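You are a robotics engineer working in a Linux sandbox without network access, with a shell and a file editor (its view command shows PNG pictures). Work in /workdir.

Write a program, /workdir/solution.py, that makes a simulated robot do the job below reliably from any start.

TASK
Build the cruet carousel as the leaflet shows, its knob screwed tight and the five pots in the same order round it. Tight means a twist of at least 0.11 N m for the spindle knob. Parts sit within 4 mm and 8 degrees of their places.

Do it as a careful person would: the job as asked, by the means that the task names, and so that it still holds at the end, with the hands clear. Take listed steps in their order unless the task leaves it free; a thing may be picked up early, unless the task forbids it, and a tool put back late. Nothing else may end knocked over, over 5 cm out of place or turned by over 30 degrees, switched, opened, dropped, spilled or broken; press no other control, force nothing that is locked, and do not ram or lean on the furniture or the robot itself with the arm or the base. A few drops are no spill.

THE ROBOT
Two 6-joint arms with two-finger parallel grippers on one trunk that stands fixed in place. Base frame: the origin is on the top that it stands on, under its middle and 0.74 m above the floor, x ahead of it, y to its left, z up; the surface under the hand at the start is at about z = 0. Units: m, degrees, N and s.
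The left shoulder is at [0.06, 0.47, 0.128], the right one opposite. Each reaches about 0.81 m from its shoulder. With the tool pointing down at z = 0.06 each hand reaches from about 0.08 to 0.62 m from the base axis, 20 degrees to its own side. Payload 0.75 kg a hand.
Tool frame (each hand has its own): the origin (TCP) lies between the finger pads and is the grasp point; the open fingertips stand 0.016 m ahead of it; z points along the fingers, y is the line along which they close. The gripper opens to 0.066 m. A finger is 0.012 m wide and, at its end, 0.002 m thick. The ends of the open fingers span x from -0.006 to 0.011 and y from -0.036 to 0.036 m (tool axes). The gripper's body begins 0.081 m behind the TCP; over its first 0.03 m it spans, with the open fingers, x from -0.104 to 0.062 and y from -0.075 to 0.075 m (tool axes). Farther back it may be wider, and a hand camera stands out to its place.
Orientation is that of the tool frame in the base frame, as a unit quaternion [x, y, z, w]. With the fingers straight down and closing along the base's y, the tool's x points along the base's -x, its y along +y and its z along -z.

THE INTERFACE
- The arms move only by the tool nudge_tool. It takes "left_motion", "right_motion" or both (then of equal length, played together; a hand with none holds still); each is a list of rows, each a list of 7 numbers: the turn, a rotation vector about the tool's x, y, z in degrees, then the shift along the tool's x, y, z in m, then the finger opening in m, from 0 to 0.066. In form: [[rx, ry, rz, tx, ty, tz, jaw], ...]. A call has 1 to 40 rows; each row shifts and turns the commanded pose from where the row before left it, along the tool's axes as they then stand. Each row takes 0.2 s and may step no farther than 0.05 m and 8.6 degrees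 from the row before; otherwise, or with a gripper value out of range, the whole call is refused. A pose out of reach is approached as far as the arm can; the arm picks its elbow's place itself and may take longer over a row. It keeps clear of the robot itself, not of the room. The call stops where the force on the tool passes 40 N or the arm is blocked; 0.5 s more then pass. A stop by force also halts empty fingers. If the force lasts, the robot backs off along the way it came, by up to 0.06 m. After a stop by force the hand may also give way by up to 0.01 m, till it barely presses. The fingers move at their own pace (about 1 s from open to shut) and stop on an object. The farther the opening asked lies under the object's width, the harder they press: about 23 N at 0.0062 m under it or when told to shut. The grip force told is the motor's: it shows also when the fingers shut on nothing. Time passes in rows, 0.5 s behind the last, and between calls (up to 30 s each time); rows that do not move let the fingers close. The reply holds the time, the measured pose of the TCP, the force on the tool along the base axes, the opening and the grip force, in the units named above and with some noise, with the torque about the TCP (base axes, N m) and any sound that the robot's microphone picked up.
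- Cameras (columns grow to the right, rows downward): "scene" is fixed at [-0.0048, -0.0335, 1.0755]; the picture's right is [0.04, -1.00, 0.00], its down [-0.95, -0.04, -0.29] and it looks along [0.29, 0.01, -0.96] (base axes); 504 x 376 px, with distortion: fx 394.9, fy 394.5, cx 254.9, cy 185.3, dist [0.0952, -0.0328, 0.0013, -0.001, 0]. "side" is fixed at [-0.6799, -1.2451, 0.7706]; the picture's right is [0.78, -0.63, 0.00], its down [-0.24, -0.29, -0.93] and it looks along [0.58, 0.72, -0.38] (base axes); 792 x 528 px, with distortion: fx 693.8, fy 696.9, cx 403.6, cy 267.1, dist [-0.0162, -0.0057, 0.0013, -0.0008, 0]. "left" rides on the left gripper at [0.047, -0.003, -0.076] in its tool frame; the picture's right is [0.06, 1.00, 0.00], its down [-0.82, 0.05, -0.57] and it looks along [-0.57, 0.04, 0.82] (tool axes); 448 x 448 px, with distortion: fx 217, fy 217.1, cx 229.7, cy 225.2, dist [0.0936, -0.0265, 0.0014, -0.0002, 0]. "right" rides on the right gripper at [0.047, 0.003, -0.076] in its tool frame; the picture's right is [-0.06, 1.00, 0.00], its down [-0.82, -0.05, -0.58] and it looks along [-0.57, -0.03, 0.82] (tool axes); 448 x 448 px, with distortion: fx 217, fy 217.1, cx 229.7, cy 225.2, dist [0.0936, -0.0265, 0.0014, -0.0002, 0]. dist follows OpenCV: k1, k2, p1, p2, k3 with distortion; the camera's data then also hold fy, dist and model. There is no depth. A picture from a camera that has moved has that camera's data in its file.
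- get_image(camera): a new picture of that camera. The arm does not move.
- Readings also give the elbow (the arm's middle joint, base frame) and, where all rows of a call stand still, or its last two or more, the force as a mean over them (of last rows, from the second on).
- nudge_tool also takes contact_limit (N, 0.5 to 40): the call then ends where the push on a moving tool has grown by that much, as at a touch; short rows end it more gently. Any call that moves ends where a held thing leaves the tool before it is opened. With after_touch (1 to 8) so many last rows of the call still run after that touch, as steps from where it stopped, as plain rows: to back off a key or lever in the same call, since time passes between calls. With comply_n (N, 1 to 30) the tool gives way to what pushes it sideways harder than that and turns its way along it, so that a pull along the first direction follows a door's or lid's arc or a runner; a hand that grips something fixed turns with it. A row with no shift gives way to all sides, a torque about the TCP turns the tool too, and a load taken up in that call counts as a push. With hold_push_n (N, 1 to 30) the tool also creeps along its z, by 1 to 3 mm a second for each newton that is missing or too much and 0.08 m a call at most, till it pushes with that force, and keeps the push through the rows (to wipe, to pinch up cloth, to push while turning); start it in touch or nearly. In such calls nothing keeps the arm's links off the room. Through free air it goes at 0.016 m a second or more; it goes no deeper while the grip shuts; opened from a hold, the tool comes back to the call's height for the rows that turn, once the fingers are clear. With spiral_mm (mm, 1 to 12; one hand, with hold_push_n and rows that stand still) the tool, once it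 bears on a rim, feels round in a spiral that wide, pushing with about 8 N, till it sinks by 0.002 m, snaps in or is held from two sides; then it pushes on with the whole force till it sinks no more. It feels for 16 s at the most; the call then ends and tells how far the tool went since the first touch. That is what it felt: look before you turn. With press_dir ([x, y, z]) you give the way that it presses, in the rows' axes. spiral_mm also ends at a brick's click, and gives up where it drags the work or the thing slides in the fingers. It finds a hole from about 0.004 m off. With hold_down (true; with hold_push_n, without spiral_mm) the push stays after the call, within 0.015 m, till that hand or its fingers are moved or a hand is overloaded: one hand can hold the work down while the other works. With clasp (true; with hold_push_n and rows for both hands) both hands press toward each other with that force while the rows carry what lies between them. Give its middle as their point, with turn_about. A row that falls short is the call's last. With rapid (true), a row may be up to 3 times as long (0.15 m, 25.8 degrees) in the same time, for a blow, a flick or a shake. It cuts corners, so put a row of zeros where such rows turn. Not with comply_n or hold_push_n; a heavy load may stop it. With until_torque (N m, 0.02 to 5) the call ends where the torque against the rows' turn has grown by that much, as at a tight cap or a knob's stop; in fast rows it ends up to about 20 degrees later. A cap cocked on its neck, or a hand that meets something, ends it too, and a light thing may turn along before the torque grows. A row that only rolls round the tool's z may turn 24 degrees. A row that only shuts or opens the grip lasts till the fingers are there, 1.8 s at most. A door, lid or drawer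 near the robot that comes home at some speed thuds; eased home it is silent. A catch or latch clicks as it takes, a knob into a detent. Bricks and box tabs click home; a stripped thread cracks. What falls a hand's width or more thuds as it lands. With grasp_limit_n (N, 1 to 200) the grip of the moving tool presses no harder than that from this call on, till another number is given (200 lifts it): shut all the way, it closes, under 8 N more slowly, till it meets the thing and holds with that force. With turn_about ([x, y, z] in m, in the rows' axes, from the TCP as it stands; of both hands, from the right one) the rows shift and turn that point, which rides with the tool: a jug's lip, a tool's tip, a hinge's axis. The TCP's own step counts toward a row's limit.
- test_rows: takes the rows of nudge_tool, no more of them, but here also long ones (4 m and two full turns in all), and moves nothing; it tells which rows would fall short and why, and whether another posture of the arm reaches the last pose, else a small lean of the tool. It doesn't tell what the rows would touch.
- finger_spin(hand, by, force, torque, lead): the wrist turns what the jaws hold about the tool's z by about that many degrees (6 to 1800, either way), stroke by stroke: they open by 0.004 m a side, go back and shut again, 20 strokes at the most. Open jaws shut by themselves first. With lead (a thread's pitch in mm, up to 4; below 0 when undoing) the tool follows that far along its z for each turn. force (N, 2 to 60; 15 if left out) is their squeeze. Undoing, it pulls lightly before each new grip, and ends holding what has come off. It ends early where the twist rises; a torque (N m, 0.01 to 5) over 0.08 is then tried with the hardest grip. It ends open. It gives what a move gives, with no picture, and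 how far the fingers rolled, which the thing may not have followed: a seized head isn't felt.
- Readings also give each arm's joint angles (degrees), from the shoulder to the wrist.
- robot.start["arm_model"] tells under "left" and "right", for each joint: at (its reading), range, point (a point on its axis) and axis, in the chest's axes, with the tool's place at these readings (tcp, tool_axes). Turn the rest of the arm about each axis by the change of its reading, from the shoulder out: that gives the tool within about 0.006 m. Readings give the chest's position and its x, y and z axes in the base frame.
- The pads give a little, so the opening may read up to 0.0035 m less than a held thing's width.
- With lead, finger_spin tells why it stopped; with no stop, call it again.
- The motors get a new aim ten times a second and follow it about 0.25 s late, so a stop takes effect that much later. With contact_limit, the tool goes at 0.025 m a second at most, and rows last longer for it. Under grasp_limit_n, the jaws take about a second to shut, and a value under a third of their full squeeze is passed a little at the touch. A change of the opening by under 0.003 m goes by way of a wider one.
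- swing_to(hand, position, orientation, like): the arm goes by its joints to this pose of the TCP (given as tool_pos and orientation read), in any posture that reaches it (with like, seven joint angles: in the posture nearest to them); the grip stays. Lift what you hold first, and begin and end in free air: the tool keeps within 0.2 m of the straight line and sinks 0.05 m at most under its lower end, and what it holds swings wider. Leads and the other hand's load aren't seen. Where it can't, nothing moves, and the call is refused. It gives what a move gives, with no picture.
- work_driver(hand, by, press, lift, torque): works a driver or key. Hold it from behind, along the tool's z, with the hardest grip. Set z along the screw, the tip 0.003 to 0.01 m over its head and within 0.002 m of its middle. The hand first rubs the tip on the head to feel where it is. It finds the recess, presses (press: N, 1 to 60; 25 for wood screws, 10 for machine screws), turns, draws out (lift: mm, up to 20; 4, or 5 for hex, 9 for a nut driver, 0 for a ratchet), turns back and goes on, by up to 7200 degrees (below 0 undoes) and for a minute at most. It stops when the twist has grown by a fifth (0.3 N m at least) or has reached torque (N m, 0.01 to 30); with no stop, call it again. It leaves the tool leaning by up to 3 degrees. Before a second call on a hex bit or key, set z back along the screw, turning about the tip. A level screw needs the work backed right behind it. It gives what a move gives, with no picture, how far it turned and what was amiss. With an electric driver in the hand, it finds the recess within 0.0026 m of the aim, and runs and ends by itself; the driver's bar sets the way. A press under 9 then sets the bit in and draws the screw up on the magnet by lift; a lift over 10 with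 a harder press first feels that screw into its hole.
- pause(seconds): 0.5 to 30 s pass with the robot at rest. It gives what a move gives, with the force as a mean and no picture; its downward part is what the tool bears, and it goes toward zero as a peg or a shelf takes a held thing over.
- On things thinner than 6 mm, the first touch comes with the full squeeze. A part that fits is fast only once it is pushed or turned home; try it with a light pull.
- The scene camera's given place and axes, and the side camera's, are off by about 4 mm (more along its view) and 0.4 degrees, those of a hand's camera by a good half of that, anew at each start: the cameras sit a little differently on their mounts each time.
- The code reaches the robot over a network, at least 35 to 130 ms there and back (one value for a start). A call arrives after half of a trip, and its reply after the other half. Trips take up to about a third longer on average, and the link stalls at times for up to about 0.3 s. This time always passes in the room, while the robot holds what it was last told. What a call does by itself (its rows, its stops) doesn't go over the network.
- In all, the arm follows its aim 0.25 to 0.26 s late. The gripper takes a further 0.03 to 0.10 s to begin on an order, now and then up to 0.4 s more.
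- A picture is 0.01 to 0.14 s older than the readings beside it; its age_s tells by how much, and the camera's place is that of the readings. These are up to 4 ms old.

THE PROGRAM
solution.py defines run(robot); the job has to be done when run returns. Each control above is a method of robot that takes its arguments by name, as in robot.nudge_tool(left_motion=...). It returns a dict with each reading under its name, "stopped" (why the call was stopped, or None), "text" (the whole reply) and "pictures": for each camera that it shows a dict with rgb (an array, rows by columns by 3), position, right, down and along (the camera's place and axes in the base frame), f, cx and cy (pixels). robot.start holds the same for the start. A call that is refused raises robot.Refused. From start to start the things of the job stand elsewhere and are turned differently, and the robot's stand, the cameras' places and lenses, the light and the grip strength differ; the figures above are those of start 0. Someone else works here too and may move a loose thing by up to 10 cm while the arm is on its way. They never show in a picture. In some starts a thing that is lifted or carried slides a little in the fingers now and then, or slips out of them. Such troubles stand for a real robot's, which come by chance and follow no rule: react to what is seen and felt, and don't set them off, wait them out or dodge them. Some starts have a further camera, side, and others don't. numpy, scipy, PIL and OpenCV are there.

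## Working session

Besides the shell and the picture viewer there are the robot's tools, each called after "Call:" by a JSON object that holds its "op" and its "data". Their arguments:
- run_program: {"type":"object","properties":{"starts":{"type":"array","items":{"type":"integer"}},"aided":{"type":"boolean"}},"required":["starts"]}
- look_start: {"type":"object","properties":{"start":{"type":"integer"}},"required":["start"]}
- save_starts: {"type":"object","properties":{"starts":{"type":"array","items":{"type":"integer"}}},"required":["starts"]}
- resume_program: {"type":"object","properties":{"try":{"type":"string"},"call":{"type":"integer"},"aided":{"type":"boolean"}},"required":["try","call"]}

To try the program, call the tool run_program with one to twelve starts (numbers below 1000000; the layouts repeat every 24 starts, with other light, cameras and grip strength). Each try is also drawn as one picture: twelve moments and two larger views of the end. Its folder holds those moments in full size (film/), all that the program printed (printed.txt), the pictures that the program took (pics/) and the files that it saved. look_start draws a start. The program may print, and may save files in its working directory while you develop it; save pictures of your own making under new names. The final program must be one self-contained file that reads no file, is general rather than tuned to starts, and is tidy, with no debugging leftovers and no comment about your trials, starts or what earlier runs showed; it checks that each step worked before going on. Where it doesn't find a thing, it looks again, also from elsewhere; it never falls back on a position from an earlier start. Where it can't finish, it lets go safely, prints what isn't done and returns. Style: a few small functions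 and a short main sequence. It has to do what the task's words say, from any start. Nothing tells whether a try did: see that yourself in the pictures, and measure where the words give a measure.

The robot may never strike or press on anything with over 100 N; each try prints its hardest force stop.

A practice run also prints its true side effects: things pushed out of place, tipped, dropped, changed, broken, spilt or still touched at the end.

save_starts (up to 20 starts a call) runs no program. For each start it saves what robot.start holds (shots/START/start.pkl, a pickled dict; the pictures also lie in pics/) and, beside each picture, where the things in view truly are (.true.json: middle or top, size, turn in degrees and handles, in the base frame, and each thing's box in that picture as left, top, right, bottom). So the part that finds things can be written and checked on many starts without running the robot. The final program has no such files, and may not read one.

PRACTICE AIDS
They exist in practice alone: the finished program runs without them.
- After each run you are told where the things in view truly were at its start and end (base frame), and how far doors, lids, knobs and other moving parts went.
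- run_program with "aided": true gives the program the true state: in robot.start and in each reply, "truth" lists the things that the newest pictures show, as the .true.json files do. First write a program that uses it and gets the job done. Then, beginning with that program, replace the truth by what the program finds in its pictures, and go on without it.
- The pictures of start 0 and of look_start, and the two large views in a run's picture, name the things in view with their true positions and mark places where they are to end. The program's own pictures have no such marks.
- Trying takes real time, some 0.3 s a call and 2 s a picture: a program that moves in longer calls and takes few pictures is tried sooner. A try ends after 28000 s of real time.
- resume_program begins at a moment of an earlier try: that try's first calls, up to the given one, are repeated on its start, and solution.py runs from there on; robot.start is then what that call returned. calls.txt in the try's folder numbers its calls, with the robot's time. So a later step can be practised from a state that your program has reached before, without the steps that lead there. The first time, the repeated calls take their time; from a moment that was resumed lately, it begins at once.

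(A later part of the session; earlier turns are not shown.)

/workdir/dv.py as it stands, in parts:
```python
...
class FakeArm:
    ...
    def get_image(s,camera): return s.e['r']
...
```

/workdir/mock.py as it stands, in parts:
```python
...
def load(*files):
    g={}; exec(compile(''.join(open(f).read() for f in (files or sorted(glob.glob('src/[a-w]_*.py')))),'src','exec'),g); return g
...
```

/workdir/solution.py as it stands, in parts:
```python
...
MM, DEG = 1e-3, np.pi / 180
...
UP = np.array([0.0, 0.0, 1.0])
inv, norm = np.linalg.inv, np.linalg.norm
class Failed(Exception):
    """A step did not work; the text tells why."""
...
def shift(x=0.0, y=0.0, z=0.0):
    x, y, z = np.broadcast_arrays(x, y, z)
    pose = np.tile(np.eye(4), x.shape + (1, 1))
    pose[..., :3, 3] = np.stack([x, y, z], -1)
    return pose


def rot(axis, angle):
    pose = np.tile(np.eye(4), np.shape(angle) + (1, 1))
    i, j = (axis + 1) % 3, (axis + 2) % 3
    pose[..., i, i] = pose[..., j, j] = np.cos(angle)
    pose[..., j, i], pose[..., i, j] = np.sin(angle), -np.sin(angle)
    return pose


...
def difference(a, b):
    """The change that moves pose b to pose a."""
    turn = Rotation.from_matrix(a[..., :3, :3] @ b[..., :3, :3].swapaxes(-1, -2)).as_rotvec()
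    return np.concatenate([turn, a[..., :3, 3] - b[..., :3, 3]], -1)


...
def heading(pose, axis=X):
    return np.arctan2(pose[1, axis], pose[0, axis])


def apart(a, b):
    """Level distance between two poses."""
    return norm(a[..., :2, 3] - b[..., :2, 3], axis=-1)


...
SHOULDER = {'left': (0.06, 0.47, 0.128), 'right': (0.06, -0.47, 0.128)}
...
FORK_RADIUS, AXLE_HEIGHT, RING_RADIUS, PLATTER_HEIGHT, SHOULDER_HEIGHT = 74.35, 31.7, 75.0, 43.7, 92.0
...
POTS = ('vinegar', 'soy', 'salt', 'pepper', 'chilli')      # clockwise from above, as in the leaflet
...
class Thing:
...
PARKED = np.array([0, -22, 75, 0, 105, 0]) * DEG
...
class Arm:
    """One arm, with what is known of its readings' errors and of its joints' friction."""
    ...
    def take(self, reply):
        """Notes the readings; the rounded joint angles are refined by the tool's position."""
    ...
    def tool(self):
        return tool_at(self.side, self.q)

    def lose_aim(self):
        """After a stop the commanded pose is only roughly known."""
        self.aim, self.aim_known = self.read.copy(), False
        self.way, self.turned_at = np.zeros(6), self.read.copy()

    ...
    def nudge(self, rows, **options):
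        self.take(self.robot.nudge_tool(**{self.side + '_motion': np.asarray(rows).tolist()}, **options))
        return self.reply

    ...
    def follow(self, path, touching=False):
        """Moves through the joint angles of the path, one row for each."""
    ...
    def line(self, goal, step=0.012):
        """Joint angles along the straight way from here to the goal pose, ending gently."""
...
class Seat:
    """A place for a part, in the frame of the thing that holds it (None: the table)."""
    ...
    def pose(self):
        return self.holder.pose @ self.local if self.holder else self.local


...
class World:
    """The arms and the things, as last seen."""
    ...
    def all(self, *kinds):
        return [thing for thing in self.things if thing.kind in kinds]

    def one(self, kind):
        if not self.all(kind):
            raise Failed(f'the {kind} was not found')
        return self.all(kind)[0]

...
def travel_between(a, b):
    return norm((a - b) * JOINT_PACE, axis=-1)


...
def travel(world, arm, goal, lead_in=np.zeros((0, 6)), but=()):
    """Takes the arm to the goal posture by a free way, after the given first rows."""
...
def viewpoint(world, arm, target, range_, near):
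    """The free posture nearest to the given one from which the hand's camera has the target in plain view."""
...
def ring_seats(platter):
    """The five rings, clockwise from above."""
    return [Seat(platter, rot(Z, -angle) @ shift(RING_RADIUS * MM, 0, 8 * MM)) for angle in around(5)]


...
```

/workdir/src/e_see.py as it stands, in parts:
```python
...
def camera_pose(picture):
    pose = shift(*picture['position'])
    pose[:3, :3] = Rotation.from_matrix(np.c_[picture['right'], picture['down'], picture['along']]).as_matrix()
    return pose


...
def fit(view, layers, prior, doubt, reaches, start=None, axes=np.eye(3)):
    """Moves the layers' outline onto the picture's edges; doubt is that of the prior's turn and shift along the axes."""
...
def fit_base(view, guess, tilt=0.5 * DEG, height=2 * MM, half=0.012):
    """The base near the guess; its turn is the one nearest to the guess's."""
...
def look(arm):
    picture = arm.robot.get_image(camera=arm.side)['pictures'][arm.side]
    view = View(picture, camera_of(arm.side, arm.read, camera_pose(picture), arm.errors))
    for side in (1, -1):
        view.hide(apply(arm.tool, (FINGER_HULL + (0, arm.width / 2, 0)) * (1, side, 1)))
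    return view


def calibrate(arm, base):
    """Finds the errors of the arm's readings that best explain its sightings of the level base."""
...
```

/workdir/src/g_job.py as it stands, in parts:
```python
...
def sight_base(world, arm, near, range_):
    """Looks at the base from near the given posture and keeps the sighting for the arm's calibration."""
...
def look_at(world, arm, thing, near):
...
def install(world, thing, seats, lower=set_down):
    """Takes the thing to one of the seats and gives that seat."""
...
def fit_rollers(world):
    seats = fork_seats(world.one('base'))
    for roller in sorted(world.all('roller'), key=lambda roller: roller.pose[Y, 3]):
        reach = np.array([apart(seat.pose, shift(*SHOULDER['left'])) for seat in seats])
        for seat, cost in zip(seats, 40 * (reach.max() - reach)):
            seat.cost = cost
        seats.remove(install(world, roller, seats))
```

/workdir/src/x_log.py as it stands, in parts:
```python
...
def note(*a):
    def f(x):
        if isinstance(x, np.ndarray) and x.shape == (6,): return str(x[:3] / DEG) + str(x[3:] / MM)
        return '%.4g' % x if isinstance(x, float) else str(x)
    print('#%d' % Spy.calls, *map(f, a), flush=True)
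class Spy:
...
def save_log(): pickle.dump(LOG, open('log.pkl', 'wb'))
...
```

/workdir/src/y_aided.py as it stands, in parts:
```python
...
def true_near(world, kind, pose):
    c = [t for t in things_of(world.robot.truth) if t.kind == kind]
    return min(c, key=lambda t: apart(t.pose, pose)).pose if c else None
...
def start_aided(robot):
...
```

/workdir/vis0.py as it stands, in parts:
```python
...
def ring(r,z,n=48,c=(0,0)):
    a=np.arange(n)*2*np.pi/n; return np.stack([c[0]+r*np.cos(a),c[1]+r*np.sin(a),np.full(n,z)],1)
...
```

```bash
cd /workdir && cat src/e_see.py src/g_job.py
```

```text
# ---------------------------------------------------------------- outlines in pictures (sizes in mm)

def lathe(*profile, count=40, x=0, y=0):
    """Corner points of a convex turned piece; the profile holds pairs of radius and height."""
    a = around(count)
    return np.vstack([np.stack([x + r * np.cos(a), y + r * np.sin(a), z + 0 * a], 1) for r, z in profile]) * MM


def prism(x0, x1, *section):
    return np.array([(x, y, z) for x in (x0, x1) for y, z in section]) * MM


def fork(x, foot, block_top, top):
    """A post with two prongs, as three convex pieces."""
    return [prism(x - 2.7, x + 2.7, (-7.3, foot), (7.3, foot), (7.3, block_top), (-7.3, block_top))] + [
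        prism(x - 2.7, x + 2.7, (3.9 * s, block_top), (7.3 * s, block_top), (7.3 * s, top), (5.6 * s, top),
              (3.9 * s, top - 4.5)) for s in (-1, 1)]


@dataclass(eq=False)
class Layer:
    """Convex pieces whose joint outline shows as a fall (sign 1) or a rise (sign -1) of a cue toward the outside."""
    pieces: list
    cue: str
    sign: int = 1
    step: float = 2.5


RING_PLACES = RING_RADIUS * np.c_[np.cos(around(5)), np.sin(around(5))]
FORKS = Layer([apply(rot(Z, a), piece) for a in around(6) for x in (64.3, 84.4) for piece in fork(x, 17.6, 29.2, 39.15)],
              'brass', step=2)
DISC = Layer([lathe((100, 0), (100, 15.3), (97.7, 17.6), count=120)], 'green', step=4)
SPINDLE = Layer([lathe((5.85, 17.6), (5.85, 92), count=16), lathe((2.8, 92), (2.8, 102), count=16)], 'any', step=3)
PLATE = Layer([lathe((110, 0), (110, 8), count=120)], 'wood', step=4)
RINGS = Layer([lathe((27.7, 14), x=x, y=y) for x, y in RING_PLACES], 'light', step=3)
RING_HOLES = Layer([lathe((25.2, 14), x=x, y=y) for x, y in RING_PLACES], 'light', -1, step=3)
PLATTER = [PLATE, RINGS, RING_HOLES]
FINGER_HULL = np.array([(x, y, z) for z, thick, xs in [(17, 3, (1, 11)), (0, 10, (-7, 13)), (-20, 18, (-18, 16)),
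                                                       (-45, 24, (-29, 27))] for x in xs for y in (-1, thick)]) * MM


def camera_pose(picture):
    pose = shift(*picture['position'])
    pose[:3, :3] = Rotation.from_matrix(np.c_[picture['right'], picture['down'], picture['along']]).as_matrix()
    return pose


class View:
    """A picture with the camera's pose and a mask of the pixels that nothing known hides."""

    def __init__(self, picture, pose):
        self.picture, self.pose = picture, pose
        self.rgb = cv2.GaussianBlur(picture['rgb'].astype(np.float32), (0, 0), 0.6)
        self.free = np.ones(self.rgb.shape[:2], np.uint8)

    def rays(self, points):
        local = (points - self.pose[:3, 3]) @ self.pose[:3, :3]
        return np.clip(local[..., :2] / np.maximum(local[..., 2:], 0.005), -3, 3)

    def pixels(self, points):
        x, y = np.moveaxis(self.rays(points), -1, 0)
        p = self.picture
        k1, k2, p1, p2, k3 = p.get('dist', np.zeros(5))
        r2 = np.minimum(x * x + y * y, 2.2)
        scale = 1 + r2 * (k1 + r2 * (k2 + r2 * k3))
        return np.stack([p['f'] * (x * scale + 2 * p1 * x * y + p2 * (r2 + 2 * x * x)) + p['cx'],
                         p.get('fy', p['f']) * (y * scale + p1 * (r2 + 2 * y * y) + 2 * p2 * x * y) + p['cy']], -1)

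    def hide(self, points, margin=2):
        """Masks the pixels of a convex body."""
        hull = cv2.convexHull(np.round(self.pixels(points)).astype(np.int32))
        cv2.fillConvexPoly(self.free, hull, 0)
        cv2.polylines(self.free, [hull], True, 0, 2 * margin + 1)

    def shows(self, pixels):
        return sample(self.free, pixels, order=0, mode='constant') > 0

    @cached_property
    def cues(self):
        r, g, b = np.moveaxis(self.rgb, -1, 0)
        total = r + g + b + 30
        return {'any': np.log(self.rgb + 20), 'brass': 3 * (r - b) / total, 'green': 8 * (g - r) / total,
                'light': np.log(g + 20), 'wood': 5 * (r - 2 * g + b) / total}


def sample(image, pixels, order=1, mode='nearest'):
    return map_coordinates(image, [pixels[..., 1], pixels[..., 0]], order=order, mode=mode)


def outline(view, layer, pose):
    """Points of the layer's outline in the thing's frame, their pixels and the outward normals there."""
    points, tangents, owners, hulls = [], [], [], []
    for k, piece in enumerate(layer.pieces):
        flat = (view.rays(apply(pose, piece)) * view.picture['f']).astype(np.float32)
        ring = cv2.convexHull(flat, returnPoints=False).ravel()
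        hulls.append(flat[ring])
        sides = np.roll(piece[ring], -1, 0) - piece[ring]
        run = np.r_[0, np.cumsum(norm(np.roll(flat[ring], -1, 0) - flat[ring], axis=1))]
        at = np.interp(np.arange(layer.step / 2, run[-1], layer.step), run, np.arange(len(run)))
        i = np.minimum(at.astype(int), len(ring) - 1)
        points.append(piece[ring][i] + sides[i] * (at - i)[:, None])
        tangents.append(sides[i])
        owners.append(np.full(len(i), k))
    points, tangents, owners = map(np.concatenate, (points, tangents, owners))
    pixels = view.pixels(apply(pose, points))
    along = view.pixels(apply(pose, points + 1e-3 * tangents)) - pixels
    normals = along[:, ::-1] * (1, -1) / (norm(along, axis=1, keepdims=True) + 1e-12)
    keep = view.shows(pixels - 2 * normals) & view.shows(pixels + 2 * normals)
    outside = view.rays(apply(pose, points)) * view.picture['f'] + 1.5 * normals
    for k, hull in enumerate(hulls):
        near = np.flatnonzero(np.all((outside > hull.min(0)) & (outside < hull.max(0)), 1) & (owners != k))
        sides, offsets = np.roll(hull, -1, 0) - hull, outside[near, None] - hull
        keep[near[np.all(sides[:, 0] * offsets[..., 1] >= sides[:, 1] * offsets[..., 0], 1)]] = False
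    return points[keep], pixels[keep], normals[keep]


def edges(view, layer, pose, reach):
    """For each outline point the strongest edge within reach pixels along its normal."""
    points, pixels, normals = outline(view, layer, pose)
    span = np.arange(-reach - 1.5, reach + 1.51, 0.5)
    probes = pixels[:, None] + span[:, None] * normals[:, None]
    cue = view.cues[layer.cue if reach > 2 or layer.cue == 'light' else 'any']
    slopes = np.array([gaussian_filter1d(sample(plane, probes), 1.5, axis=1, order=1)
                       for plane in np.moveaxis(np.atleast_3d(cue), -1, 0)])
    strength = (norm(slopes, axis=0) if cue.ndim == 3 else -layer.sign * slopes[0]) * view.shows(probes)
    i = np.argmax((strength * np.exp(-0.35 * (span / reach) ** 2))[:, 3:-3], 1) + 3
    a, b, c = (strength[np.arange(len(i)), i + d] for d in (-1, 0, 1))
    offsets = span[i] + 0.5 * np.clip(0.5 * (a - c) / np.minimum(a - 2 * b + c, -1e-9), -1, 1)
    return points, pixels + normals * offsets[:, None], normals, np.clip((b - 0.01) / 0.06, 0, 1)


@dataclass
class Fit:
    pose: np.ndarray
    support: float          # the share of the visible outline that lies on an edge
    count: int              # how many outline points were visible
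    information: np.ndarray


def fit(view, layers, prior, doubt, reaches, start=None, axes=np.eye(3)):
    """Moves the layers' outline onto the picture's edges; doubt is that of the prior's turn and shift along the axes."""
    frame = np.kron(np.eye(2), axes)
    stiffness = frame @ np.diag(np.asarray(doubt) ** -2.0) @ frame.T
    pose, trials = prior if start is None else start, np.vstack([np.zeros(6), 1e-5 * np.eye(6)])
    for reach in reaches:
        points, found, normals, weights = map(np.concatenate, zip(*(edges(view, layer, pose, reach) for layer in layers)))
        for _ in range(4):
            misses = np.sum((view.pixels(apply(moved(pose, trials), points)) - found) * normals, -1)
            slope, miss = (misses[1:] - misses[0]) / 1e-5, misses[0]
            scale = max(0.6, reach / 4)
            weighted = slope * weights / (1 + (miss / scale) ** 2) / (2 * scale) ** 2
            information = weighted @ slope.T
            pose = moved(pose, -np.linalg.solve(information + stiffness,
                                                weighted @ miss + stiffness @ difference(pose, prior)))
    support = np.sum((np.abs(miss) < 1) & (weights > 0.15)) / max(len(miss), 1)
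    return Fit(pose, support, len(miss), information)


def best_of(view, poses, cue, inside, outside):
    """Of the poses, the one at which the cue is highest on the inside points and lowest on the outside points."""
    means = []
    for points in (inside, outside):
        pixels = view.pixels(apply(poses, points))
        shown = view.shows(pixels)
        means.append((np.sum(sample(cue, pixels) * shown, 1), shown.sum(1)))
    (high, n), (low, m) = means
    score = (high / np.maximum(n, 1) - low / np.maximum(m, 1)) * np.sqrt(np.minimum(n / len(inside), m / len(outside)))
    return poses[np.argmax(score)], score.max()


def grid_about(pose, half, step):
    span = np.arange(-half, half + step / 2, step)
    return shift(*np.reshape(np.meshgrid(span, span), (2, -1))) @ pose


def fit_base(view, guess, tilt=0.5 * DEG, height=2 * MM, half=0.012):
    """The base near the guess; its turn is the one nearest to the guess's."""
    doubt = [tilt, tilt, 1, 0.05, 0.05, height]
    pose, _ = best_of(view, grid_about(guess, half, 0.004), view.cues['green'], lathe((92, 17.6)), lathe((108, 4)))
    pose = fit(view, [DISC], guess, doubt, (12, 8, 5), pose).pose
    posts = np.vstack([lathe((r, z), count=6) for r in (64.3, 84.4) for z in (24, 30)])
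    pose, _ = best_of(view, pose @ rot(Z, np.arange(-30, 30, 1.5) * DEG), view.cues['brass'], posts, apply(rot(Z, 0.4), posts))
    pose = fit(view, [DISC, FORKS], guess, doubt, (8, 6, 4, 3), pose).pose
    return fit(view, [DISC, FORKS, SPINDLE], guess, doubt, (3, 2, 2), pose)


def fit_platter(view, guess, tilt=0.5 * DEG, height=2 * MM, half=0.012):
    """The platter near the guess; its turn is the one nearest to the guess's."""
    doubt = [tilt, tilt, 1, 0.05, 0.05, height]
    pose, _ = best_of(view, grid_about(guess, half, 0.004), view.cues['wood'], lathe((106, 8)), lathe((116, 0)))
    pose = fit(view, [PLATE], guess, doubt, (10, 6), pose).pose
    on, off = (np.vstack([lathe((r, 14), count=24, x=x, y=y) for x, y in RING_PLACES]) for r in (26.5, 20))
    blurred = cv2.GaussianBlur(view.cues['light'], (0, 0), 2)
    pose, _ = best_of(view, pose @ rot(Z, np.arange(-36, 36, 1.0) * DEG), blurred, on, off)
    return fit(view, PLATTER, guess, doubt, (8, 6, 4, 3, 2, 2), pose)


# ---------------------------------------------------------------- the hands' cameras

def camera_of(side, read, camera, errors):
    """Where a hand's camera truly is, given the readings and the place that they tell for it."""
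    mounted = inv(tool_at(side, read)) @ camera
    return tool_at(side, true_joints(read, errors)) @ moved(mounted, errors[8:])


def look(arm):
    picture = arm.robot.get_image(camera=arm.side)['pictures'][arm.side]
    view = View(picture, camera_of(arm.side, arm.read, camera_pose(picture), arm.errors))
    for side in (1, -1):
        view.hide(apply(arm.tool, (FINGER_HULL + (0, arm.width / 2, 0)) * (1, side, 1)))
    return view


def calibrate(arm, base):
    """Finds the errors of the arm's readings that best explain its sightings of the level base."""
    def misses(x):
        pose = shift(*x[-3:-1]) @ base.pose @ rot(Z, x[-1])
        seen = [weight @ difference(camera_of(arm.side, read, camera, x[:-3]) @ relative, pose)
                for read, camera, relative, weight in arm.sightings]
        return np.concatenate(seen + [x / np.r_[ERROR_DOUBT, BASE_DOUBT, BASE_DOUBT, 1]])

    solution = least_squares(misses, np.r_[arm.errors, 0, 0, 0], x_scale=0.01)
    arm.errors = solution.x[:-3]
    return shift(*solution.x[-3:-1]) @ base.pose @ rot(Z, solution.x[-1]), np.abs(solution.fun[:-len(solution.x)]).max()


BASE_DOUBT = 4 * MM


# ---------------------------------------------------------------- looking

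def level(pose, height):
    return shift(*pose[:2, 3], height) @ rot(Z, heading(pose))


def sight_base(world, arm, near, range_):
    """Looks at the base from near the given posture and keeps the sighting for the arm's calibration."""
    base = world.one('base')
    travel(world, arm, viewpoint(world, arm, base.pose[:3, 3] + 0.02 * UP, range_, near))
    view = look(arm)
    rough = len(arm.sightings) < 2
    found = fit_base(view, base.pose, (4 if rough else 2) * DEG, (10 if rough else 5) * MM, 0.06 if rough else 0.02)
    note('sight', arm.side, found.support, found.count, difference(found.pose, base.pose))
    if found.support < 0.5:
        return
    spread = inv(found.information + np.eye(6)) + np.diag([0.15 * DEG] * 3 + [0.5 * MM] * 3) ** 2
    arm.sightings.append((arm.read, camera_pose(view.picture), inv(view.pose) @ found.pose, np.linalg.cholesky(inv(spread)).T))
    base.pose = base.pose @ rot(Z, heading(inv(base.pose) @ found.pose))
    pose, worst = calibrate(arm, base)
    note('cal', worst, arm.errors[:11] / DEG, arm.errors[11:] / MM)
    return pose


def learn_errors(world, arm):
    """Views of the base from several sides tell what the arm's readings are off by."""
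    make_room(world, arm)
    x, y, _ = world.one('base').pose[:3, 3] - SHOULDER[arm.side]
    way = 1 if arm.side == 'left' else -1
    for wrist, roll, range_ in ((60, 0, 0.28), (85, 100, 0.22), (45, 20, 0.2), (85, -100, 0.22)):
        pose = sight_base(world, arm, np.array([np.arctan2(y, x) / DEG, 25, 55, 0, wrist, way * roll]) * DEG, range_)
    return pose


def look_at(world, arm, thing, near):
    make_room(world, arm)
    arm.jaw = WIDE
    middle = thing.solids[0][0][:3, 3]
    travel(world, arm, viewpoint(world, arm, middle, 0.26 if thing.kind in ('platter', 'base') else 0.19, near))
    view = look(arm)
    observe(world, arm, view, thing)
    return view


# ---------------------------------------------------------------- handling

NEAR = 0.025


def pick(world, thing, choice):
    arm, grip = choice.arm, choice.grip
    arm.jaw = grip.opening
    travel(world, arm, joints_for(arm.side, choice.pick @ shift(z=-BACK_OFF), stretch=True))
    near = tool_at(arm.side, joints_for(arm.side, choice.pick @ shift(z=-NEAR), stretch=True))
    arm.follow(arm.line(near))
    arm.trim(near, 2.5 * MM)
    arm.follow(arm.line(choice.pick), touching=bool(grip.drop))
    note('pick error', difference(arm.tool, choice.pick))
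    arm.set_jaw(0)
    note('width', arm.width)
    if not -4 * MM < arm.width - grip.width < 2.5 * MM:
        let_go(arm, grip.opening)
        raise Failed(f'the grip on the {thing.kind} did not take')
    in_hand = inv(arm.tool) @ thing.pose
    arm.carry(thing, shift(y=-in_hand[Y, 3]) @ in_hand)


def let_go(arm, opening):
    """Opens the fingers and draws the hand back along them."""
    if arm.held:
        arm.held.pose = arm.tool @ arm.in_hand
    arm.set_jaw(opening)
    arm.carry(None)
    arm.follow(arm.line(arm.tool @ shift(z=-BACK_OFF), 0.02))


def bring_over(world, arm, grip, seat):
    """Lifts the held part, brings it over the seat and looks at both. Gives the tool's pose for the seat."""
    thing, goal = arm.held, None
    rise = shift(z=hover_height(thing.kind) + 0.016)
    lift = arm.line(shift(z=0.03) @ arm.tool)
    for _ in range(4):
        planned = goal
        cost, _, goal = best_put(world, arm, thing, replace(grip, pose=inv(arm.in_hand)), [seat], planned)
        if not np.isfinite(cost):
            raise Failed(f'the {thing.kind} does not go to its place as it is held')
        if planned is not None and np.all(np.abs(difference(goal, planned)) < [0.2] * 3 + [0.012] * 3):
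            return goal
        travel(world, arm, joints_for(arm.side, rise @ goal, stretch=True), lift)
        lift = lift[:0]
        check_hold(world, arm, look(arm), seat.holder)
    raise Failed(f'the {thing.kind} or its place keeps moving')


def set_down(arm, goal):
    arm.follow(arm.line(shift(z=-1 * MM) @ goal, 0.008), touching=True)
    note('put error', difference(arm.tool, goal))


def transfer(world, thing, choice, lower=set_down):
    arm, grip = choice.arm, choice.grip
    pick(world, thing, choice)
    goal = bring_over(world, arm, grip, choice.seat)
    arm.follow(arm.line(shift(z=hover_height(thing.kind)) @ goal, 0.006))
    note('before trim', difference(arm.tool, shift(z=hover_height(thing.kind)) @ goal))
    arm.trim(goal, 0.6 * MM)
    note('hover error', difference(arm.tool, shift(z=hover_height(thing.kind)) @ goal))
    lower(arm, goal)
    let_go(arm, min(grip.width + 0.012, WIDE))


def plan(world, thing, seats):
    found = choices(world, thing, seats)
    if not found or found[0].cost - found[0].seat.cost > 12:
        found = sorted(found + by_relay(world, thing, seats), key=lambda choice: choice.cost)
    if not found:
        raise Failed(f'no grip on the {thing.kind} is free')
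    return found[0]


def install(world, thing, seats, lower=set_down):
    """Takes the thing to one of the seats and gives that seat."""
    arm = min(world.arms, key=lambda arm: apart(thing.pose, shift(*SHOULDER[arm.side])))
    for _ in range(6):
        rough = choices(world, thing, seats)
        if rough:
            arm = rough[0].arm
        look_at(world, arm, thing, joints_for(arm.side, rough[0].pick) if rough else arm.q)
        choice = plan(world, thing, seats)
        if choice.arm is not arm:
            arm = choice.arm
            look_at(world, arm, thing, joints_for(arm.side, choice.pick))
            choice = plan(world, thing, seats)
        note('choice', thing.kind, choice.arm.side, choice.cost, choice.grip.drop, np.arccos(-choice.pick[Z, Z]) / DEG, choice.seat in seats)
        transfer(world, thing, choice, lower if choice.seat in seats else set_down)
        if choice.seat in seats:
            look_at(world, choice.arm, thing, choice.arm.q)
            note('seated', thing.kind, difference(thing.pose, choice.seat.pose)[3:] / MM, thing.pose[:3, Z] @ choice.seat.pose[:3, Z])
            thing.fitted = True
            return choice.seat


def fit_rollers(world):
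    seats = fork_seats(world.one('base'))
    for roller in sorted(world.all('roller'), key=lambda roller: roller.pose[Y, 3]):
        reach = np.array([apart(seat.pose, shift(*SHOULDER['left'])) for seat in seats])
        for seat, cost in zip(seats, 40 * (reach.max() - reach)):
            seat.cost = cost
        seats.remove(install(world, roller, seats))
```

```bash
cd /workdir && cat src/x_log.py src/y_aided.py m1.py mock.py dv.py util.py zoom.py
```

```text
# ---- development only
import pickle, time, traceback
np.set_printoptions(precision=2, suppress=True, linewidth=200)
LOG = []
def note(*a):
    def f(x):
        if isinstance(x, np.ndarray) and x.shape == (6,): return str(x[:3] / DEG) + str(x[3:] / MM)
        return '%.4g' % x if isinstance(x, float) else str(x)
    print('#%d' % Spy.calls, *map(f, a), flush=True)
class Spy:
    calls = 0
    def __init__(s, robot): s.robot, s.start, s.Refused, s.truth, s.world = robot, robot.start, robot.Refused, robot.start.get('truth'), None
    def __getattr__(s, name):
        def call(**kw):
            r = getattr(s.robot, name)(**kw); Spy.calls += 1
            if 'truth' in r: s.truth = r['truth']
            e = dict(n=Spy.calls, name=name, kw=kw, r=r)
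            if s.world:
                e['arms'] = {a.side: dict(read=a.read, aim=a.aim, way=a.way, known=a.aim_known, errors=a.errors.copy(), width=a.width, held=a.held and a.held.kind, in_hand=a.in_hand) for a in s.world.arms}
                e['things'] = [(t.kind, t.pose.copy(), t.fitted) for t in s.world.things]
            LOG.append(e)
            if r.get('stopped'): note('STOPPED', name, r['stopped'])
            return r
        return call
def save_log(): pickle.dump(LOG, open('log.pkl', 'wb'))
NAMES={'cruet stand base':'base','roller':'roller','cruet platter':'platter','soy cruet':'soy','vinegar cruet':'vinegar','salt shaker':'salt','pepper shaker':'pepper','chilli pot':'chilli','chilli pot lid':'lid','spindle knob':'knob','cruet carousel leaflet':'leaflet','roller tray':'roller tray','platter tray':'platter tray'}
def true_pose(t):
    k=NAMES[t['name']]; c=t['centre']; yaw=np.radians(t['yaw']); h=t['size'][2]
    if k=='roller': return shift(*c)@rot(2,yaw)@rot(1,np.pi/2)
    if k=='leaflet': return shift(c[0],c[1],0)@rot(2,yaw+np.pi/2)@shift(-0.0965,0,0)
    if 'tray' in k or k=='platter': yaw+=np.pi/2
    if t['tilt']>60: return shift(*c)@rot(2,yaw)@rot(0,np.pi/2)@shift(z=-h/2)
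    T=shift(*c)@rot(2,yaw)@shift(z=-h/2)
    if k in('soy','vinegar'): T=T@shift(x=-0.001)
    return T
BASE_DOUBT = 0.5 * MM
def things_of(truth): return [Thing(NAMES[t['name']], true_pose(t)) for t in (truth['things'] if isinstance(truth, dict) else truth) if t['name'] in NAMES]
def true_near(world, kind, pose):
    c = [t for t in things_of(world.robot.truth) if t.kind == kind]
    return min(c, key=lambda t: apart(t.pose, pose)).pose if c else None
def observe(world, arm, view, thing):
    if thing.kind in ('platter', 'base'):
        f = (fit_platter if thing.kind == 'platter' else fit_base)(view, thing.pose, 1 * DEG, 3 * MM); note('fit', thing.kind, f.support, f.count, difference(f.pose, thing.pose)); thing.pose = f.pose
    else:
        p = true_near(world, thing.kind, thing.pose)
        if p is not None: thing.pose = p
def check_hold(world, arm, view, holder):
    kind = arm.held.kind; pose = arm.tool @ arm.in_hand
    if kind == 'platter':
        f = fit(view, PLATTER, pose, [4 * DEG] * 3 + [3 * MM] * 3, (12, 8, 6, 4, 3, 2, 2)); note('held platter', f.support, f.count, difference(f.pose, pose)); arm.in_hand = inv(arm.tool) @ f.pose
        return
    for s in arm.held.solids: view.hide(apply(arm.tool @ arm.in_hand, surface_points(SOLIDS[kind])), 5)
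    off = np.zeros(3)
    if holder and holder.kind in ('base', 'platter'):
        f = (fit_platter if holder.kind == 'platter' else fit_base)(view, holder.pose, 1 * DEG, 3 * MM); note('fit', holder.kind, f.support, f.count, difference(f.pose, holder.pose))
        if f.support > 0.5:
            holder.pose = f.pose; t = true_near(world, holder.kind, holder.pose)
            if t is not None: off = (f.pose - t)[:3, 3]
    t = true_near(world, kind, pose)
    if t is not None:
        d = t[:3, 3] + off - pose[:3, 3]; note('held', kind, 'off', off / MM, 'slip in tool', arm.tool[:3, :3].T @ d / MM, 'axis', heading(pose, Z) / DEG, heading(t, Z) / DEG)
        if kind == 'roller': arm.in_hand = inv(arm.tool) @ shift(*d) @ pose
def start_aided(robot):
    robot = Spy(robot); world = robot.world = World(robot)
    for arm in world.arms:
        up = joints_for(arm.side, shift(z=0.06) @ arm.tool, True); arm.restore_aim(); travel(world, arm, PARKED)
    robot.get_image(camera='scene')
    world.things = things_of(robot.truth)
    if not world.all('roller tray'):
        x, y, a = TRAYS[tuple(np.round(world.one('base').pose[:2, 3], 3))]; world.things.append(Thing('roller tray', shift(x, y) @ rot(2, a * DEG)))
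    note(sorted(t.kind for t in world.things))
    return world
TRAYS = {(0.29, -0.037): (0.321, 0.245, 0), (0.365, 0.047): (0.371, 0.345, 0), (0.367, 0.069): (0.321, 0.345, 0), (0.238, 0.033): (0.321, 0.295, 0), (0.329, 0.019): (0.321, 0.295, 0), (0.35, 0.015): (0.321, 0.295, 0), (0.308, 0.01): (0.335, 0.285, -9), (0.343, 0.029): (0.321, 0.295, 0), (0.356, 0.004): (0.321, 0.295, 0), (0.23, 0.024): (0.321, 0.295, 0), (0.227, 0.005): (0.321, 0.295, 0), (0.282, 0.066): (0.371, 0.345, 0), (0.305, -0.061): (0.321, 0.245, 0)}
def run(robot):
    try:
        world = start_aided(robot)
        for arm in world.arms[::-1]: learn_errors(world, arm)
        fit_rollers(world)
        base, platter = world.one('base'), world.one('platter')
        look_at(world, world.arms[1], base, world.arms[1].q)
        install(world, platter, [Seat(base, shift(z=PLATTER_HEIGHT * MM))], onto_spindle)
        install(world, world.one('knob'), [Seat(platter, shift(z=(SHOULDER_HEIGHT - PLATTER_HEIGHT) * MM))], screw)
    except Exception: traceback.print_exc()
    save_log()
def feel(arm, goal, **kw):
    arm.follow(arm.line(goal, 0.005), touching=True); note('touch', difference(arm.tool, goal))
    r = arm.nudge([[0] * 6 + [arm.jaw]] * 2, press_dir=(-arm.tool[Z, :3]).tolist(), **kw); arm.lose_aim()
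    note(r['text'].split('\n')[0][:600], difference(arm.tool, goal))
def onto_spindle(arm, goal):
    feel(arm, shift(z=0.049) @ goal, hold_push_n=5, spiral_mm=3)
    note('end', difference(arm.tool, goal))
def screw(arm, goal):
    feel(arm, shift(z=0.010) @ goal, hold_push_n=5, spiral_mm=3)
    for i in range(4):
        r = arm.robot.finger_spin(hand=arm.side, by=1080, force=15, torque=0.15, lead=1.0); arm.take(r); arm.lose_aim()
        note(r['text'].split('\n')[0][:600], difference(arm.tool, goal))
        arm.robot.get_image(camera=arm.side); note([t for t in arm.robot.truth if 'knob' in t['name']])
"""offline helpers: a World from the saved truth"""
import numpy as np, pickle, glob, json
from util import start, truth, top
NAMES={'cruet stand base':'base','roller':'roller','cruet platter':'platter','soy cruet':'soy','vinegar cruet':'vinegar','salt shaker':'salt','pepper shaker':'pepper','chilli pot':'chilli','chilli pot lid':'lid','spindle knob':'knob','cruet carousel leaflet':'leaflet','roller tray':'roller tray','platter tray':'platter tray'}
def load(*files):
    g={}; exec(compile(''.join(open(f).read() for f in (files or sorted(glob.glob('src/[a-w]_*.py')))),'src','exec'),g); return g
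def true_pose(S,t):
    shift,rot=S['shift'],S['rot']; k=NAMES[t['name']]; c=t['centre']; yaw=np.radians(t['yaw']); h=t['size'][2]
    if k=='roller': return shift(*c)@rot(2,yaw)@rot(1,np.pi/2)
    if k=='leaflet': return shift(c[0],c[1],0)@rot(2,yaw+np.pi/2)@shift(-0.0965,0,0)
    if 'tray' in k or k=='platter': yaw+=np.pi/2
    if t['tilt']>60: return shift(*c)@rot(2,yaw)@rot(0,np.pi/2)@shift(z=-h/2)
    T=shift(*c)@rot(2,yaw)@shift(z=-h/2)
    if k in('soy','vinegar'): T=T@shift(x=-0.001)
    return T
class R:
    def __init__(s,i): s.start=start(i)
TRAYS={0:(0.321,0.245,0),3:(0.371,0.345,0),4:(0.321,0.345,0),9:(0.321,0.295,0),11:(0.321,0.295,0),13:(0.321,0.295,0),14:(0.335,0.285,-9),15:(0.321,0.295,0),16:(0.321,0.295,0),18:(0.321,0.295,0),20:(0.321,0.295,0),21:(0.371,0.345,0),22:(0.321,0.245,0)}
def world(S,i):
    w=S['World'](R(i))
    for t in truth(i): w.things.append(S['Thing'](NAMES[t['name']],true_pose(S,t)))
    if not w.all('roller tray'):
        x,y,a=TRAYS[i]; w.things.append(S['Thing']('roller tray',S['shift'](x,y)@S['rot'](2,np.radians(a))))
    return w
import mock,pickle,numpy as np,cv2,glob,sys,time
from zoom import zoom,grid
S=mock.load(); globals().update(S)
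np.set_printoptions(precision=2,suppress=True,linewidth=220)
def log(run): return pickle.load(open(glob.glob('runs/%03d_*/log.pkl'%run)[0],'rb'))
class FakeArm:
    def __init__(s,e,errors=None):
        s.side=e['kw']['camera']; a=e['arms'][s.side]; s.read=a['read']; s.errors=a['errors'] if errors is None else errors; s.width=a['width']; s.in_hand=a['in_hand']; s.kind=a['held']
        s.robot=s; s.e=e; s.tool=tool_at(s.side,true_joints(s.read,s.errors))
    def get_image(s,camera): return s.e['r']
def view_of(e,errors=None): a=FakeArm(e,errors); return look(a),a
def tr(e,kind=None):
    t=e['r'].get('truth') or []; t=t['things'] if isinstance(t,dict) else t
    return [(mock.NAMES[x['name']],mock.true_pose(S,x)) for x in t if x['name'] in mock.NAMES and kind in (None,mock.NAMES[x['name']])]
def draw(view,items,c=(224,150),half=224,size=500,mask=True):
    rgb=view.picture['rgb'].copy()
    im,M=zoom(rgb,c[0],c[1],half,size)
    if mask:
        for k in cv2.findContours(1-view.free,cv2.RETR_LIST,cv2.CHAIN_APPROX_NONE)[0]: cv2.polylines(im,[np.round(k[:,0]@M[:,:2].T+M[:,2]).astype(np.int32)],True,(120,120,0),1)
    for layers,pose,col in items:
        for l in layers:
            for u in outline(view,l,pose)[1]@M[:,:2].T+M[:,2]:
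                if 0<=u[0]<size-1 and 0<=u[1]<size-1: im[int(u[1]+.5),int(u[0]+.5)]=col
    return im
import pickle,json,glob,numpy as np,cv2
def start(i): return pickle.load(open(f'shots/{i}/start.pkl','rb'))
def truth(i):
    out=[]
    for f in sorted(glob.glob(f'shots/{i}/pics/*.true.json')):
        for t in json.load(open(f))['things']:
            if not any(o['name']==t['name'] and o['centre']==t['centre'] for o in out): out.append(t)
    return out
def project(p,P):
    P=np.asarray(P,float); d=P-np.asarray(p['position'])
    z=d@np.asarray(p['along']); x=d@np.asarray(p['right'])/z; y=d@np.asarray(p['down'])/z
    k1,k2,p1,p2,k3=p['dist']; r2=x*x+y*y; s=1+r2*(k1+r2*(k2+r2*k3))
    xd=x*s+2*p1*x*y+p2*(r2+2*x*x); yd=y*s+p1*(r2+2*y*y)+2*p2*x*y
    return np.stack([p['f']*xd+p['cx'],p['fy']*yd+p['cy']],-1)
def top(p,z=0.0,x0=-0.1,x1=0.75,y0=-0.6,y1=0.65,res=0.001):
    X,Y=np.meshgrid(np.arange(x1,x0,-res),np.arange(y1,y0,-res),indexing='ij')
    uv=project(p,np.stack([X,Y,np.full_like(X,z)],-1)).astype(np.float32)
    return cv2.remap(p['rgb'],uv[...,0],uv[...,1],cv2.INTER_CUBIC)
import cv2,numpy as np
def zoom(rgb,cx,cy,half,size=500,gamma=0.8):
    s=size/(2*half)
    M=np.array([[s,0,size/2-s*cx],[0,s,size/2-s*cy]])
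    im=cv2.warpAffine(rgb,M,(size,size),flags=cv2.INTER_CUBIC)
    im=(255*(im/255.)**gamma).astype(np.uint8)
    return np.ascontiguousarray(im[:,:,::-1]),M
def grid(ims,n):
    ims=list(ims)
    while len(ims)%n: ims.append(ims[0]*0)
    return np.vstack([np.hstack(ims[i:i+n]) for i in range(0,len(ims),n)])
```

```bash
cd /workdir && ls runs runs/009*/ runs/007*/pics | head -80; cat runs/009*/printed.txt | head -40; ls shots; ls shots/0/pics
```

```text
runs:
003_start7
004_start0
005_start0
006_start0
007_start0
008_start0
009_start0

runs/007_start0/pics:
000_left.json
000_left.png
000_right.json
000_right.png
000_scene.json
000_scene.png
000_side.json
000_side.png
006_scene.json
006_scene.png
008_right.json
008_right.png
011_right.json
011_right.png
013_right.json
013_right.png
016_right.json
016_right.png
020_left.json
020_left.png
022_left.json
022_left.png
025_left.json
025_left.png
027_left.json
027_left.png
031_left.json
031_left.png
038_left.json
038_left.png
049_left.json
049_left.png
052_left.json
052_left.png
060_left.json
060_left.png
071_left.json
071_left.png
073_left.json
073_left.png
081_left.json
081_left.png
091_left.json
091_left.png
094_left.json
094_left.png
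105_left.json
105_left.png
114_left.json
114_left.png
116_left.json
116_left.png
123_left.json
123_left.png
133_left.json
133_left.png
136_left.json
136_left.png
142_left.json
142_left.png
152_left.json
152_left.png
156_right.json
156_right.png
163_right.json
163_right.png

runs/009_start0/:
calls.txt
film
#5 ['base', 'chilli', 'knob', 'lid', 'pepper', 'platter', 'platter tray', 'roller', 'roller', 'roller', 'roller', 'roller', 'roller', 'roller tray', 'salt', 'soy', 'vinegar']
#7 sight right 0.8614 498 [-0.25  3.05 -2.32][-7.62 -5.5  -1.93]
#7 cal 0.2464 [ 1.62 -0.55  0.68 -2.4  -1.66 -0.56 -0.03  0.03  0.04 -0.04 -0.01] [0.35 0.14 0.23]
#9 sight right 0.831 562 [-0.44 -0.13  2.06][-0.1  -2.63  1.25]
#9 cal 0.7642 [ 1.54 -0.72  0.78 -2.05 -1.88 -1.34  0.55 -0.06  0.22  0.04 -0.01] [ 0.78 -0.41  0.12]
#11 sight right 0.168 512 [  0.39  -1.52 -25.45][25.71 -7.58 -1.27]
#13 sight right 0.1273 605 [  1.19   1.44 -35.82][ 20.68 -24.01  -0.02]
#16 sight left 0.8513 491 [-1.43  3.14 -0.15][ 40.03 -42.88   1.79]
#16 cal 2.754 [-5.21 -9.88 15.45  3.88 -3.98 -4.42 -0.6   0.77 -0.08 -0.3  -0.06] [ 5.55 -0.56  1.97]
#18 sight left 0.8435 639 [ 1.32  0.91 -0.12][ 1.16 -6.67  9.25]
#18 cal 5.028 [ -6.01 -11.56  17.29   5.21  -6.07 -10.78   2.51   1.09  -0.41  -0.1   -0.01] [ 4.98 -7.81  1.29]
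#20 sight left 0.8225 586 [0.8  0.13 5.67][ -8.16 -13.85   5.65]
#20 cal 8.865 [ -4.65 -14.8   20.75   3.73  -8.43   1.14   7.42   1.47  -0.54  -1.09   0.07] [ 8.02 -2.33 -4.05]
#22 sight left 0.793 599 [  1.98  -0.73 -10.61][-1.49 -6.86  0.2 ]
#22 cal 9.153 [ -4.04 -16.36  22.35   3.01  -9.5    2.79   8.67   1.55  -0.29  -0.58   0.06] [ 3.94 -0.38 -3.41]
#24 choice roller left 7.37 0 10 True
#27 pick error [ 0.15 -0.03  0.2 ][-2.25  1.13  3.29]
#28 width 0
Traceback (most recent call last):
  File "solution.py", line 1155, in run
    fit_rollers(world)
    ~~~~~~~~~~~^^^^^^^
  File "solution.py", line 1075, in fit_rollers
    seats.remove(install(world, roller, seats))
                 ~~~~~~~^^^^^^^^^^^^^^^^^^^^^^
  File "solution.py", line 1061, in install
    transfer(world, thing, choice, lower if choice.seat in seats else set_down)
    ~~~~~~~~^^^^^^^^^^^^^^^^^^^^^^^^^^^^^^^^^^^^^^^^^^^^^^^^^^^^^^^^^^^^^^^^^^^
  File "solution.py", line 1028, in transfer
    pick(world, thing, choice)
    ~~~~^^^^^^^^^^^^^^^^^^^^^^
  File "solution.py", line 989, in pick
    raise Failed(f'the grip on the {thing.kind} did not take')
<run_path>.Failed: the grip on the roller did not take
0
1
10
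11
12
13
14
15
16
17
18
19
2
20
21
22
23
3
4
5
6
7
8
9
000_left.json
000_left.png
000_left.true.json
000_right.json
000_right.png
000_right.true.json
000_scene.json
000_scene.png
000_scene.true.json
000_side.json
000_side.png
000_side.true.json
```

View /workdir/start0/pics/000_scene.png

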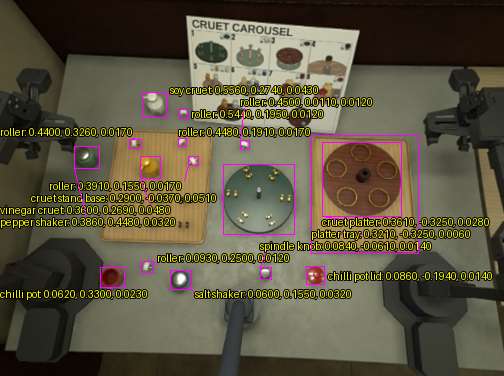

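```bash
cd /workdir && python - <<'E'
import re
s=open('src/g_job.py').read()
a=s.index('def sight_base'); b=s.index('def look_at')
s=s[:a]+'''def sight_base(world, arm, near, range_):
    """Looks at the base from near the given posture and refines the arm's errors; False if the view does not fit."""
    base = world.one('base')
    travel(world, arm, viewpoint(world, arm, base.pose[:3, 3] + 0.02 * UP, range_, near))
    view = look(arm)
    rough = len(arm.sightings) < 2
    found = fit_base(view, base.pose, (4 if rough else 2) * DEG, (10 if rough else 5) * MM, 0.06 if rough else 0.02)
    note('sight', arm.side, found.support, found.count, difference(found.pose, base.pose))
    if found.support < 0.5:
        return False
    spread = inv(found.information + np.eye(6)) + np.diag([0.15 * DEG] * 3 + [0.5 * MM] * 3) ** 2
    arm.sightings.append((arm.read, camera_pose(view.picture), inv(view.pose) @ found.pose, np.linalg.cholesky(inv(spread)).T))
    base.pose = base.pose @ rot(Z, heading(inv(base.pose) @ found.pose))
    worst = calibrate(arm, base)
    note('cal', worst, arm.errors[:11] / DEG, arm.errors[11:] / MM)
    return worst < 4


def learn_errors(world, arm):
    """Views of the base from several sides tell what the arm's readings are off by, if it stands still meanwhile."""
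    way = 1 if arm.side == 'left' else -1
    views = (60, 0, 0.28), (85, 100 * way, 0.22), (45, 20 * way, 0.2), (85, -100 * way, 0.22)
    for _ in range(3):
        arm.sightings, arm.errors, place = [], 0 * arm.errors, world.one('base').pose
        x, y, _ = place[:3, 3] - SHOULDER[arm.side]
        good = sum(sight_base(world, arm, np.array([np.arctan2(y, x) / DEG, 25, 55, 0, wrist, roll]) * DEG, range_)
                   for wrist, roll, range_ in views)
        survey(world)
        if good >= 3 and apart(world.one('base').pose, place) < 3 * MM:
            return
    raise Failed(f"the {arm.side} hand's camera does not find the base")


'''+s[b:]
s+='''

def fit_pots(world):
    """The cruets come first, so they get the rings that lie farthest from the arm that brings the pots."""
    rings = ring_seats(world.one('platter'))
    reach = np.array([apart(ring.pose, shift(*SHOULDER['left'])) for ring in rings])
    seats = dict(zip(POTS, np.roll(rings, -np.argmax(reach + np.roll(reach, -1)))))
    for kind in ('vinegar', 'soy', 'pepper', 'salt', 'chilli'):
        checkpoint(world, kind)
        if not world.one(kind).fitted:
            install(world, world.one(kind), [seats[kind]])
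'''
open('src/g_job.py','w').write(s)
s=open('src/e_see.py').read()
s=s.replace("    return shift(*solution.x[-3:-1]) @ base.pose @ rot(Z, solution.x[-1]), np.abs(solution.fun[:-len(solution.x)]).max()","    return np.abs(solution.fun[:-len(solution.x)]).max()")
s=s.replace('''"""Finds the errors of the arm's readings that best explain its sightings of the level base."""''','''"""Finds the errors of the arm's readings that best explain its sightings of the level base; gives the worst miss."""''')
open('src/e_see.py','w').write(s)
E
cat >> src/x_log.py <<'E'
ARM_STATE = ('errors', 'sightings', 'lag', 'lag_doubt', 'way', 'jaw', 'in_hand', 'read', 'width', 'aim', 'aim_known', 'turned_at', 'mount')
def checkpoint(world, name):
    note('checkpoint', name)
    pickle.dump(dict(n=Spy.calls, arms=[{k: getattr(a, k) for k in ARM_STATE} for a in world.arms], held=[a.held and world.things.index(a.held) for a in world.arms],
                     things=[dict(vars(t)) for t in world.things], extra={k: v for k, v in vars(world).items() if k not in ('robot', 'arms', 'things')}), open('ckpt_%s.pkl' % name, 'wb'))
def restored(robot, path):
    c = pickle.load(open(path, 'rb')); robot = Spy(robot); Spy.calls = c['n']
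    world = robot.world = World.__new__(World); world.robot = robot; vars(world).update(c['extra']); world.things, world.arms = [], []
    for t in c['things']: world.things.append(Thing(t['kind'], t['pose'])); vars(world.things[-1]).update(t)
    for side, state, held in zip(SHOULDER, c['arms'], c['held']):
        a = Arm.__new__(Arm); a.robot, a.side = robot, side; vars(a).update(state); a.held = None if held is None else world.things[held]; world.arms.append(a)
    return world
E
cat >> src/y_aided.py <<'E'
def survey(world):
    for arm in world.arms:
        if travel_between(arm.q, PARKED) > 0.1: travel(world, arm, PARKED)
    world.robot.get_image(camera='scene')
    for t in world.things:
        p = true_near(world, t.kind, t.pose)
        if p is not None and apart(p, t.pose) < 0.12 and not t.fitted:
            if apart(p, t.pose) > 0.01: note('MOVED', t.kind, (p - t.pose)[:3, 3] / MM)
            if t.kind in ('base', 'platter'): t.pose = shift(*(p - t.pose)[:3, 3]) @ t.pose
            else: t.pose = p
E
cat > m1.py <<'E'
RESUME = None
def run(robot):
    try:
        if RESUME: world = restored(robot, RESUME)
        else:
            world = start_aided(robot)
            for arm in world.arms[::-1]: learn_errors(world, arm)
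            checkpoint(world, 'rollers')
        if not all(r.fitted for r in world.all('roller')): fit_rollers(world)
        base, platter = world.one('base'), world.one('platter')
        checkpoint(world, 'platter')
        if not platter.fitted:
            survey(world)
            look_at(world, world.arms[1], base, world.arms[1].q)
            install(world, platter, [Seat(base, shift(z=PLATTER_HEIGHT * MM))], onto_spindle)
        checkpoint(world, 'knob')
        if not world.one('knob').fitted:
            install(world, world.one('knob'), [Seat(platter, shift(z=(SHOULDER_HEIGHT - PLATTER_HEIGHT) * MM))], screw)
        fit_pots(world)
        checkpoint(world, 'lid')
        install(world, world.one('lid'), [Seat(world.one('chilli'), shift(z=41 * MM))])
        survey(world)
    except Exception: traceback.print_exc()
    save_log()
def feel(arm, goal, **kw):
    arm.follow(arm.line(goal, 0.005), touching=True); note('touch', difference(arm.tool, goal))
    r = arm.nudge([[0] * 6 + [arm.jaw]] * 2, press_dir=(-arm.tool[Z, :3]).tolist(), **kw); arm.lose_aim()
    note(r['text'].split('\n')[0][:600], difference(arm.tool, goal))
def onto_spindle(arm, goal):
    feel(arm, shift(z=0.049) @ goal, hold_push_n=5, spiral_mm=3)
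    note('end', difference(arm.tool, goal))
def screw(arm, goal):
    feel(arm, shift(z=0.010) @ goal, hold_push_n=5, spiral_mm=3)
    for i in range(4):
        r = arm.robot.finger_spin(hand=arm.side, by=1080, force=15, torque=0.15, lead=1.0); arm.take(r); arm.lose_aim()
        note(r['text'].split('\n')[0][:600], difference(arm.tool, goal))
        arm.robot.get_image(camera=arm.side); note([t for t in arm.robot.truth if 'knob' in t['name']])
E
cat > build.sh <<'E'
cat src/[a-w]_*.py src/x_log.py "$@" > solution.py && python -c "import ast;ast.parse(open('solution.py').read())"
E
sh build.sh src/y_aided.py m1.py
```

```text
(no output)
```

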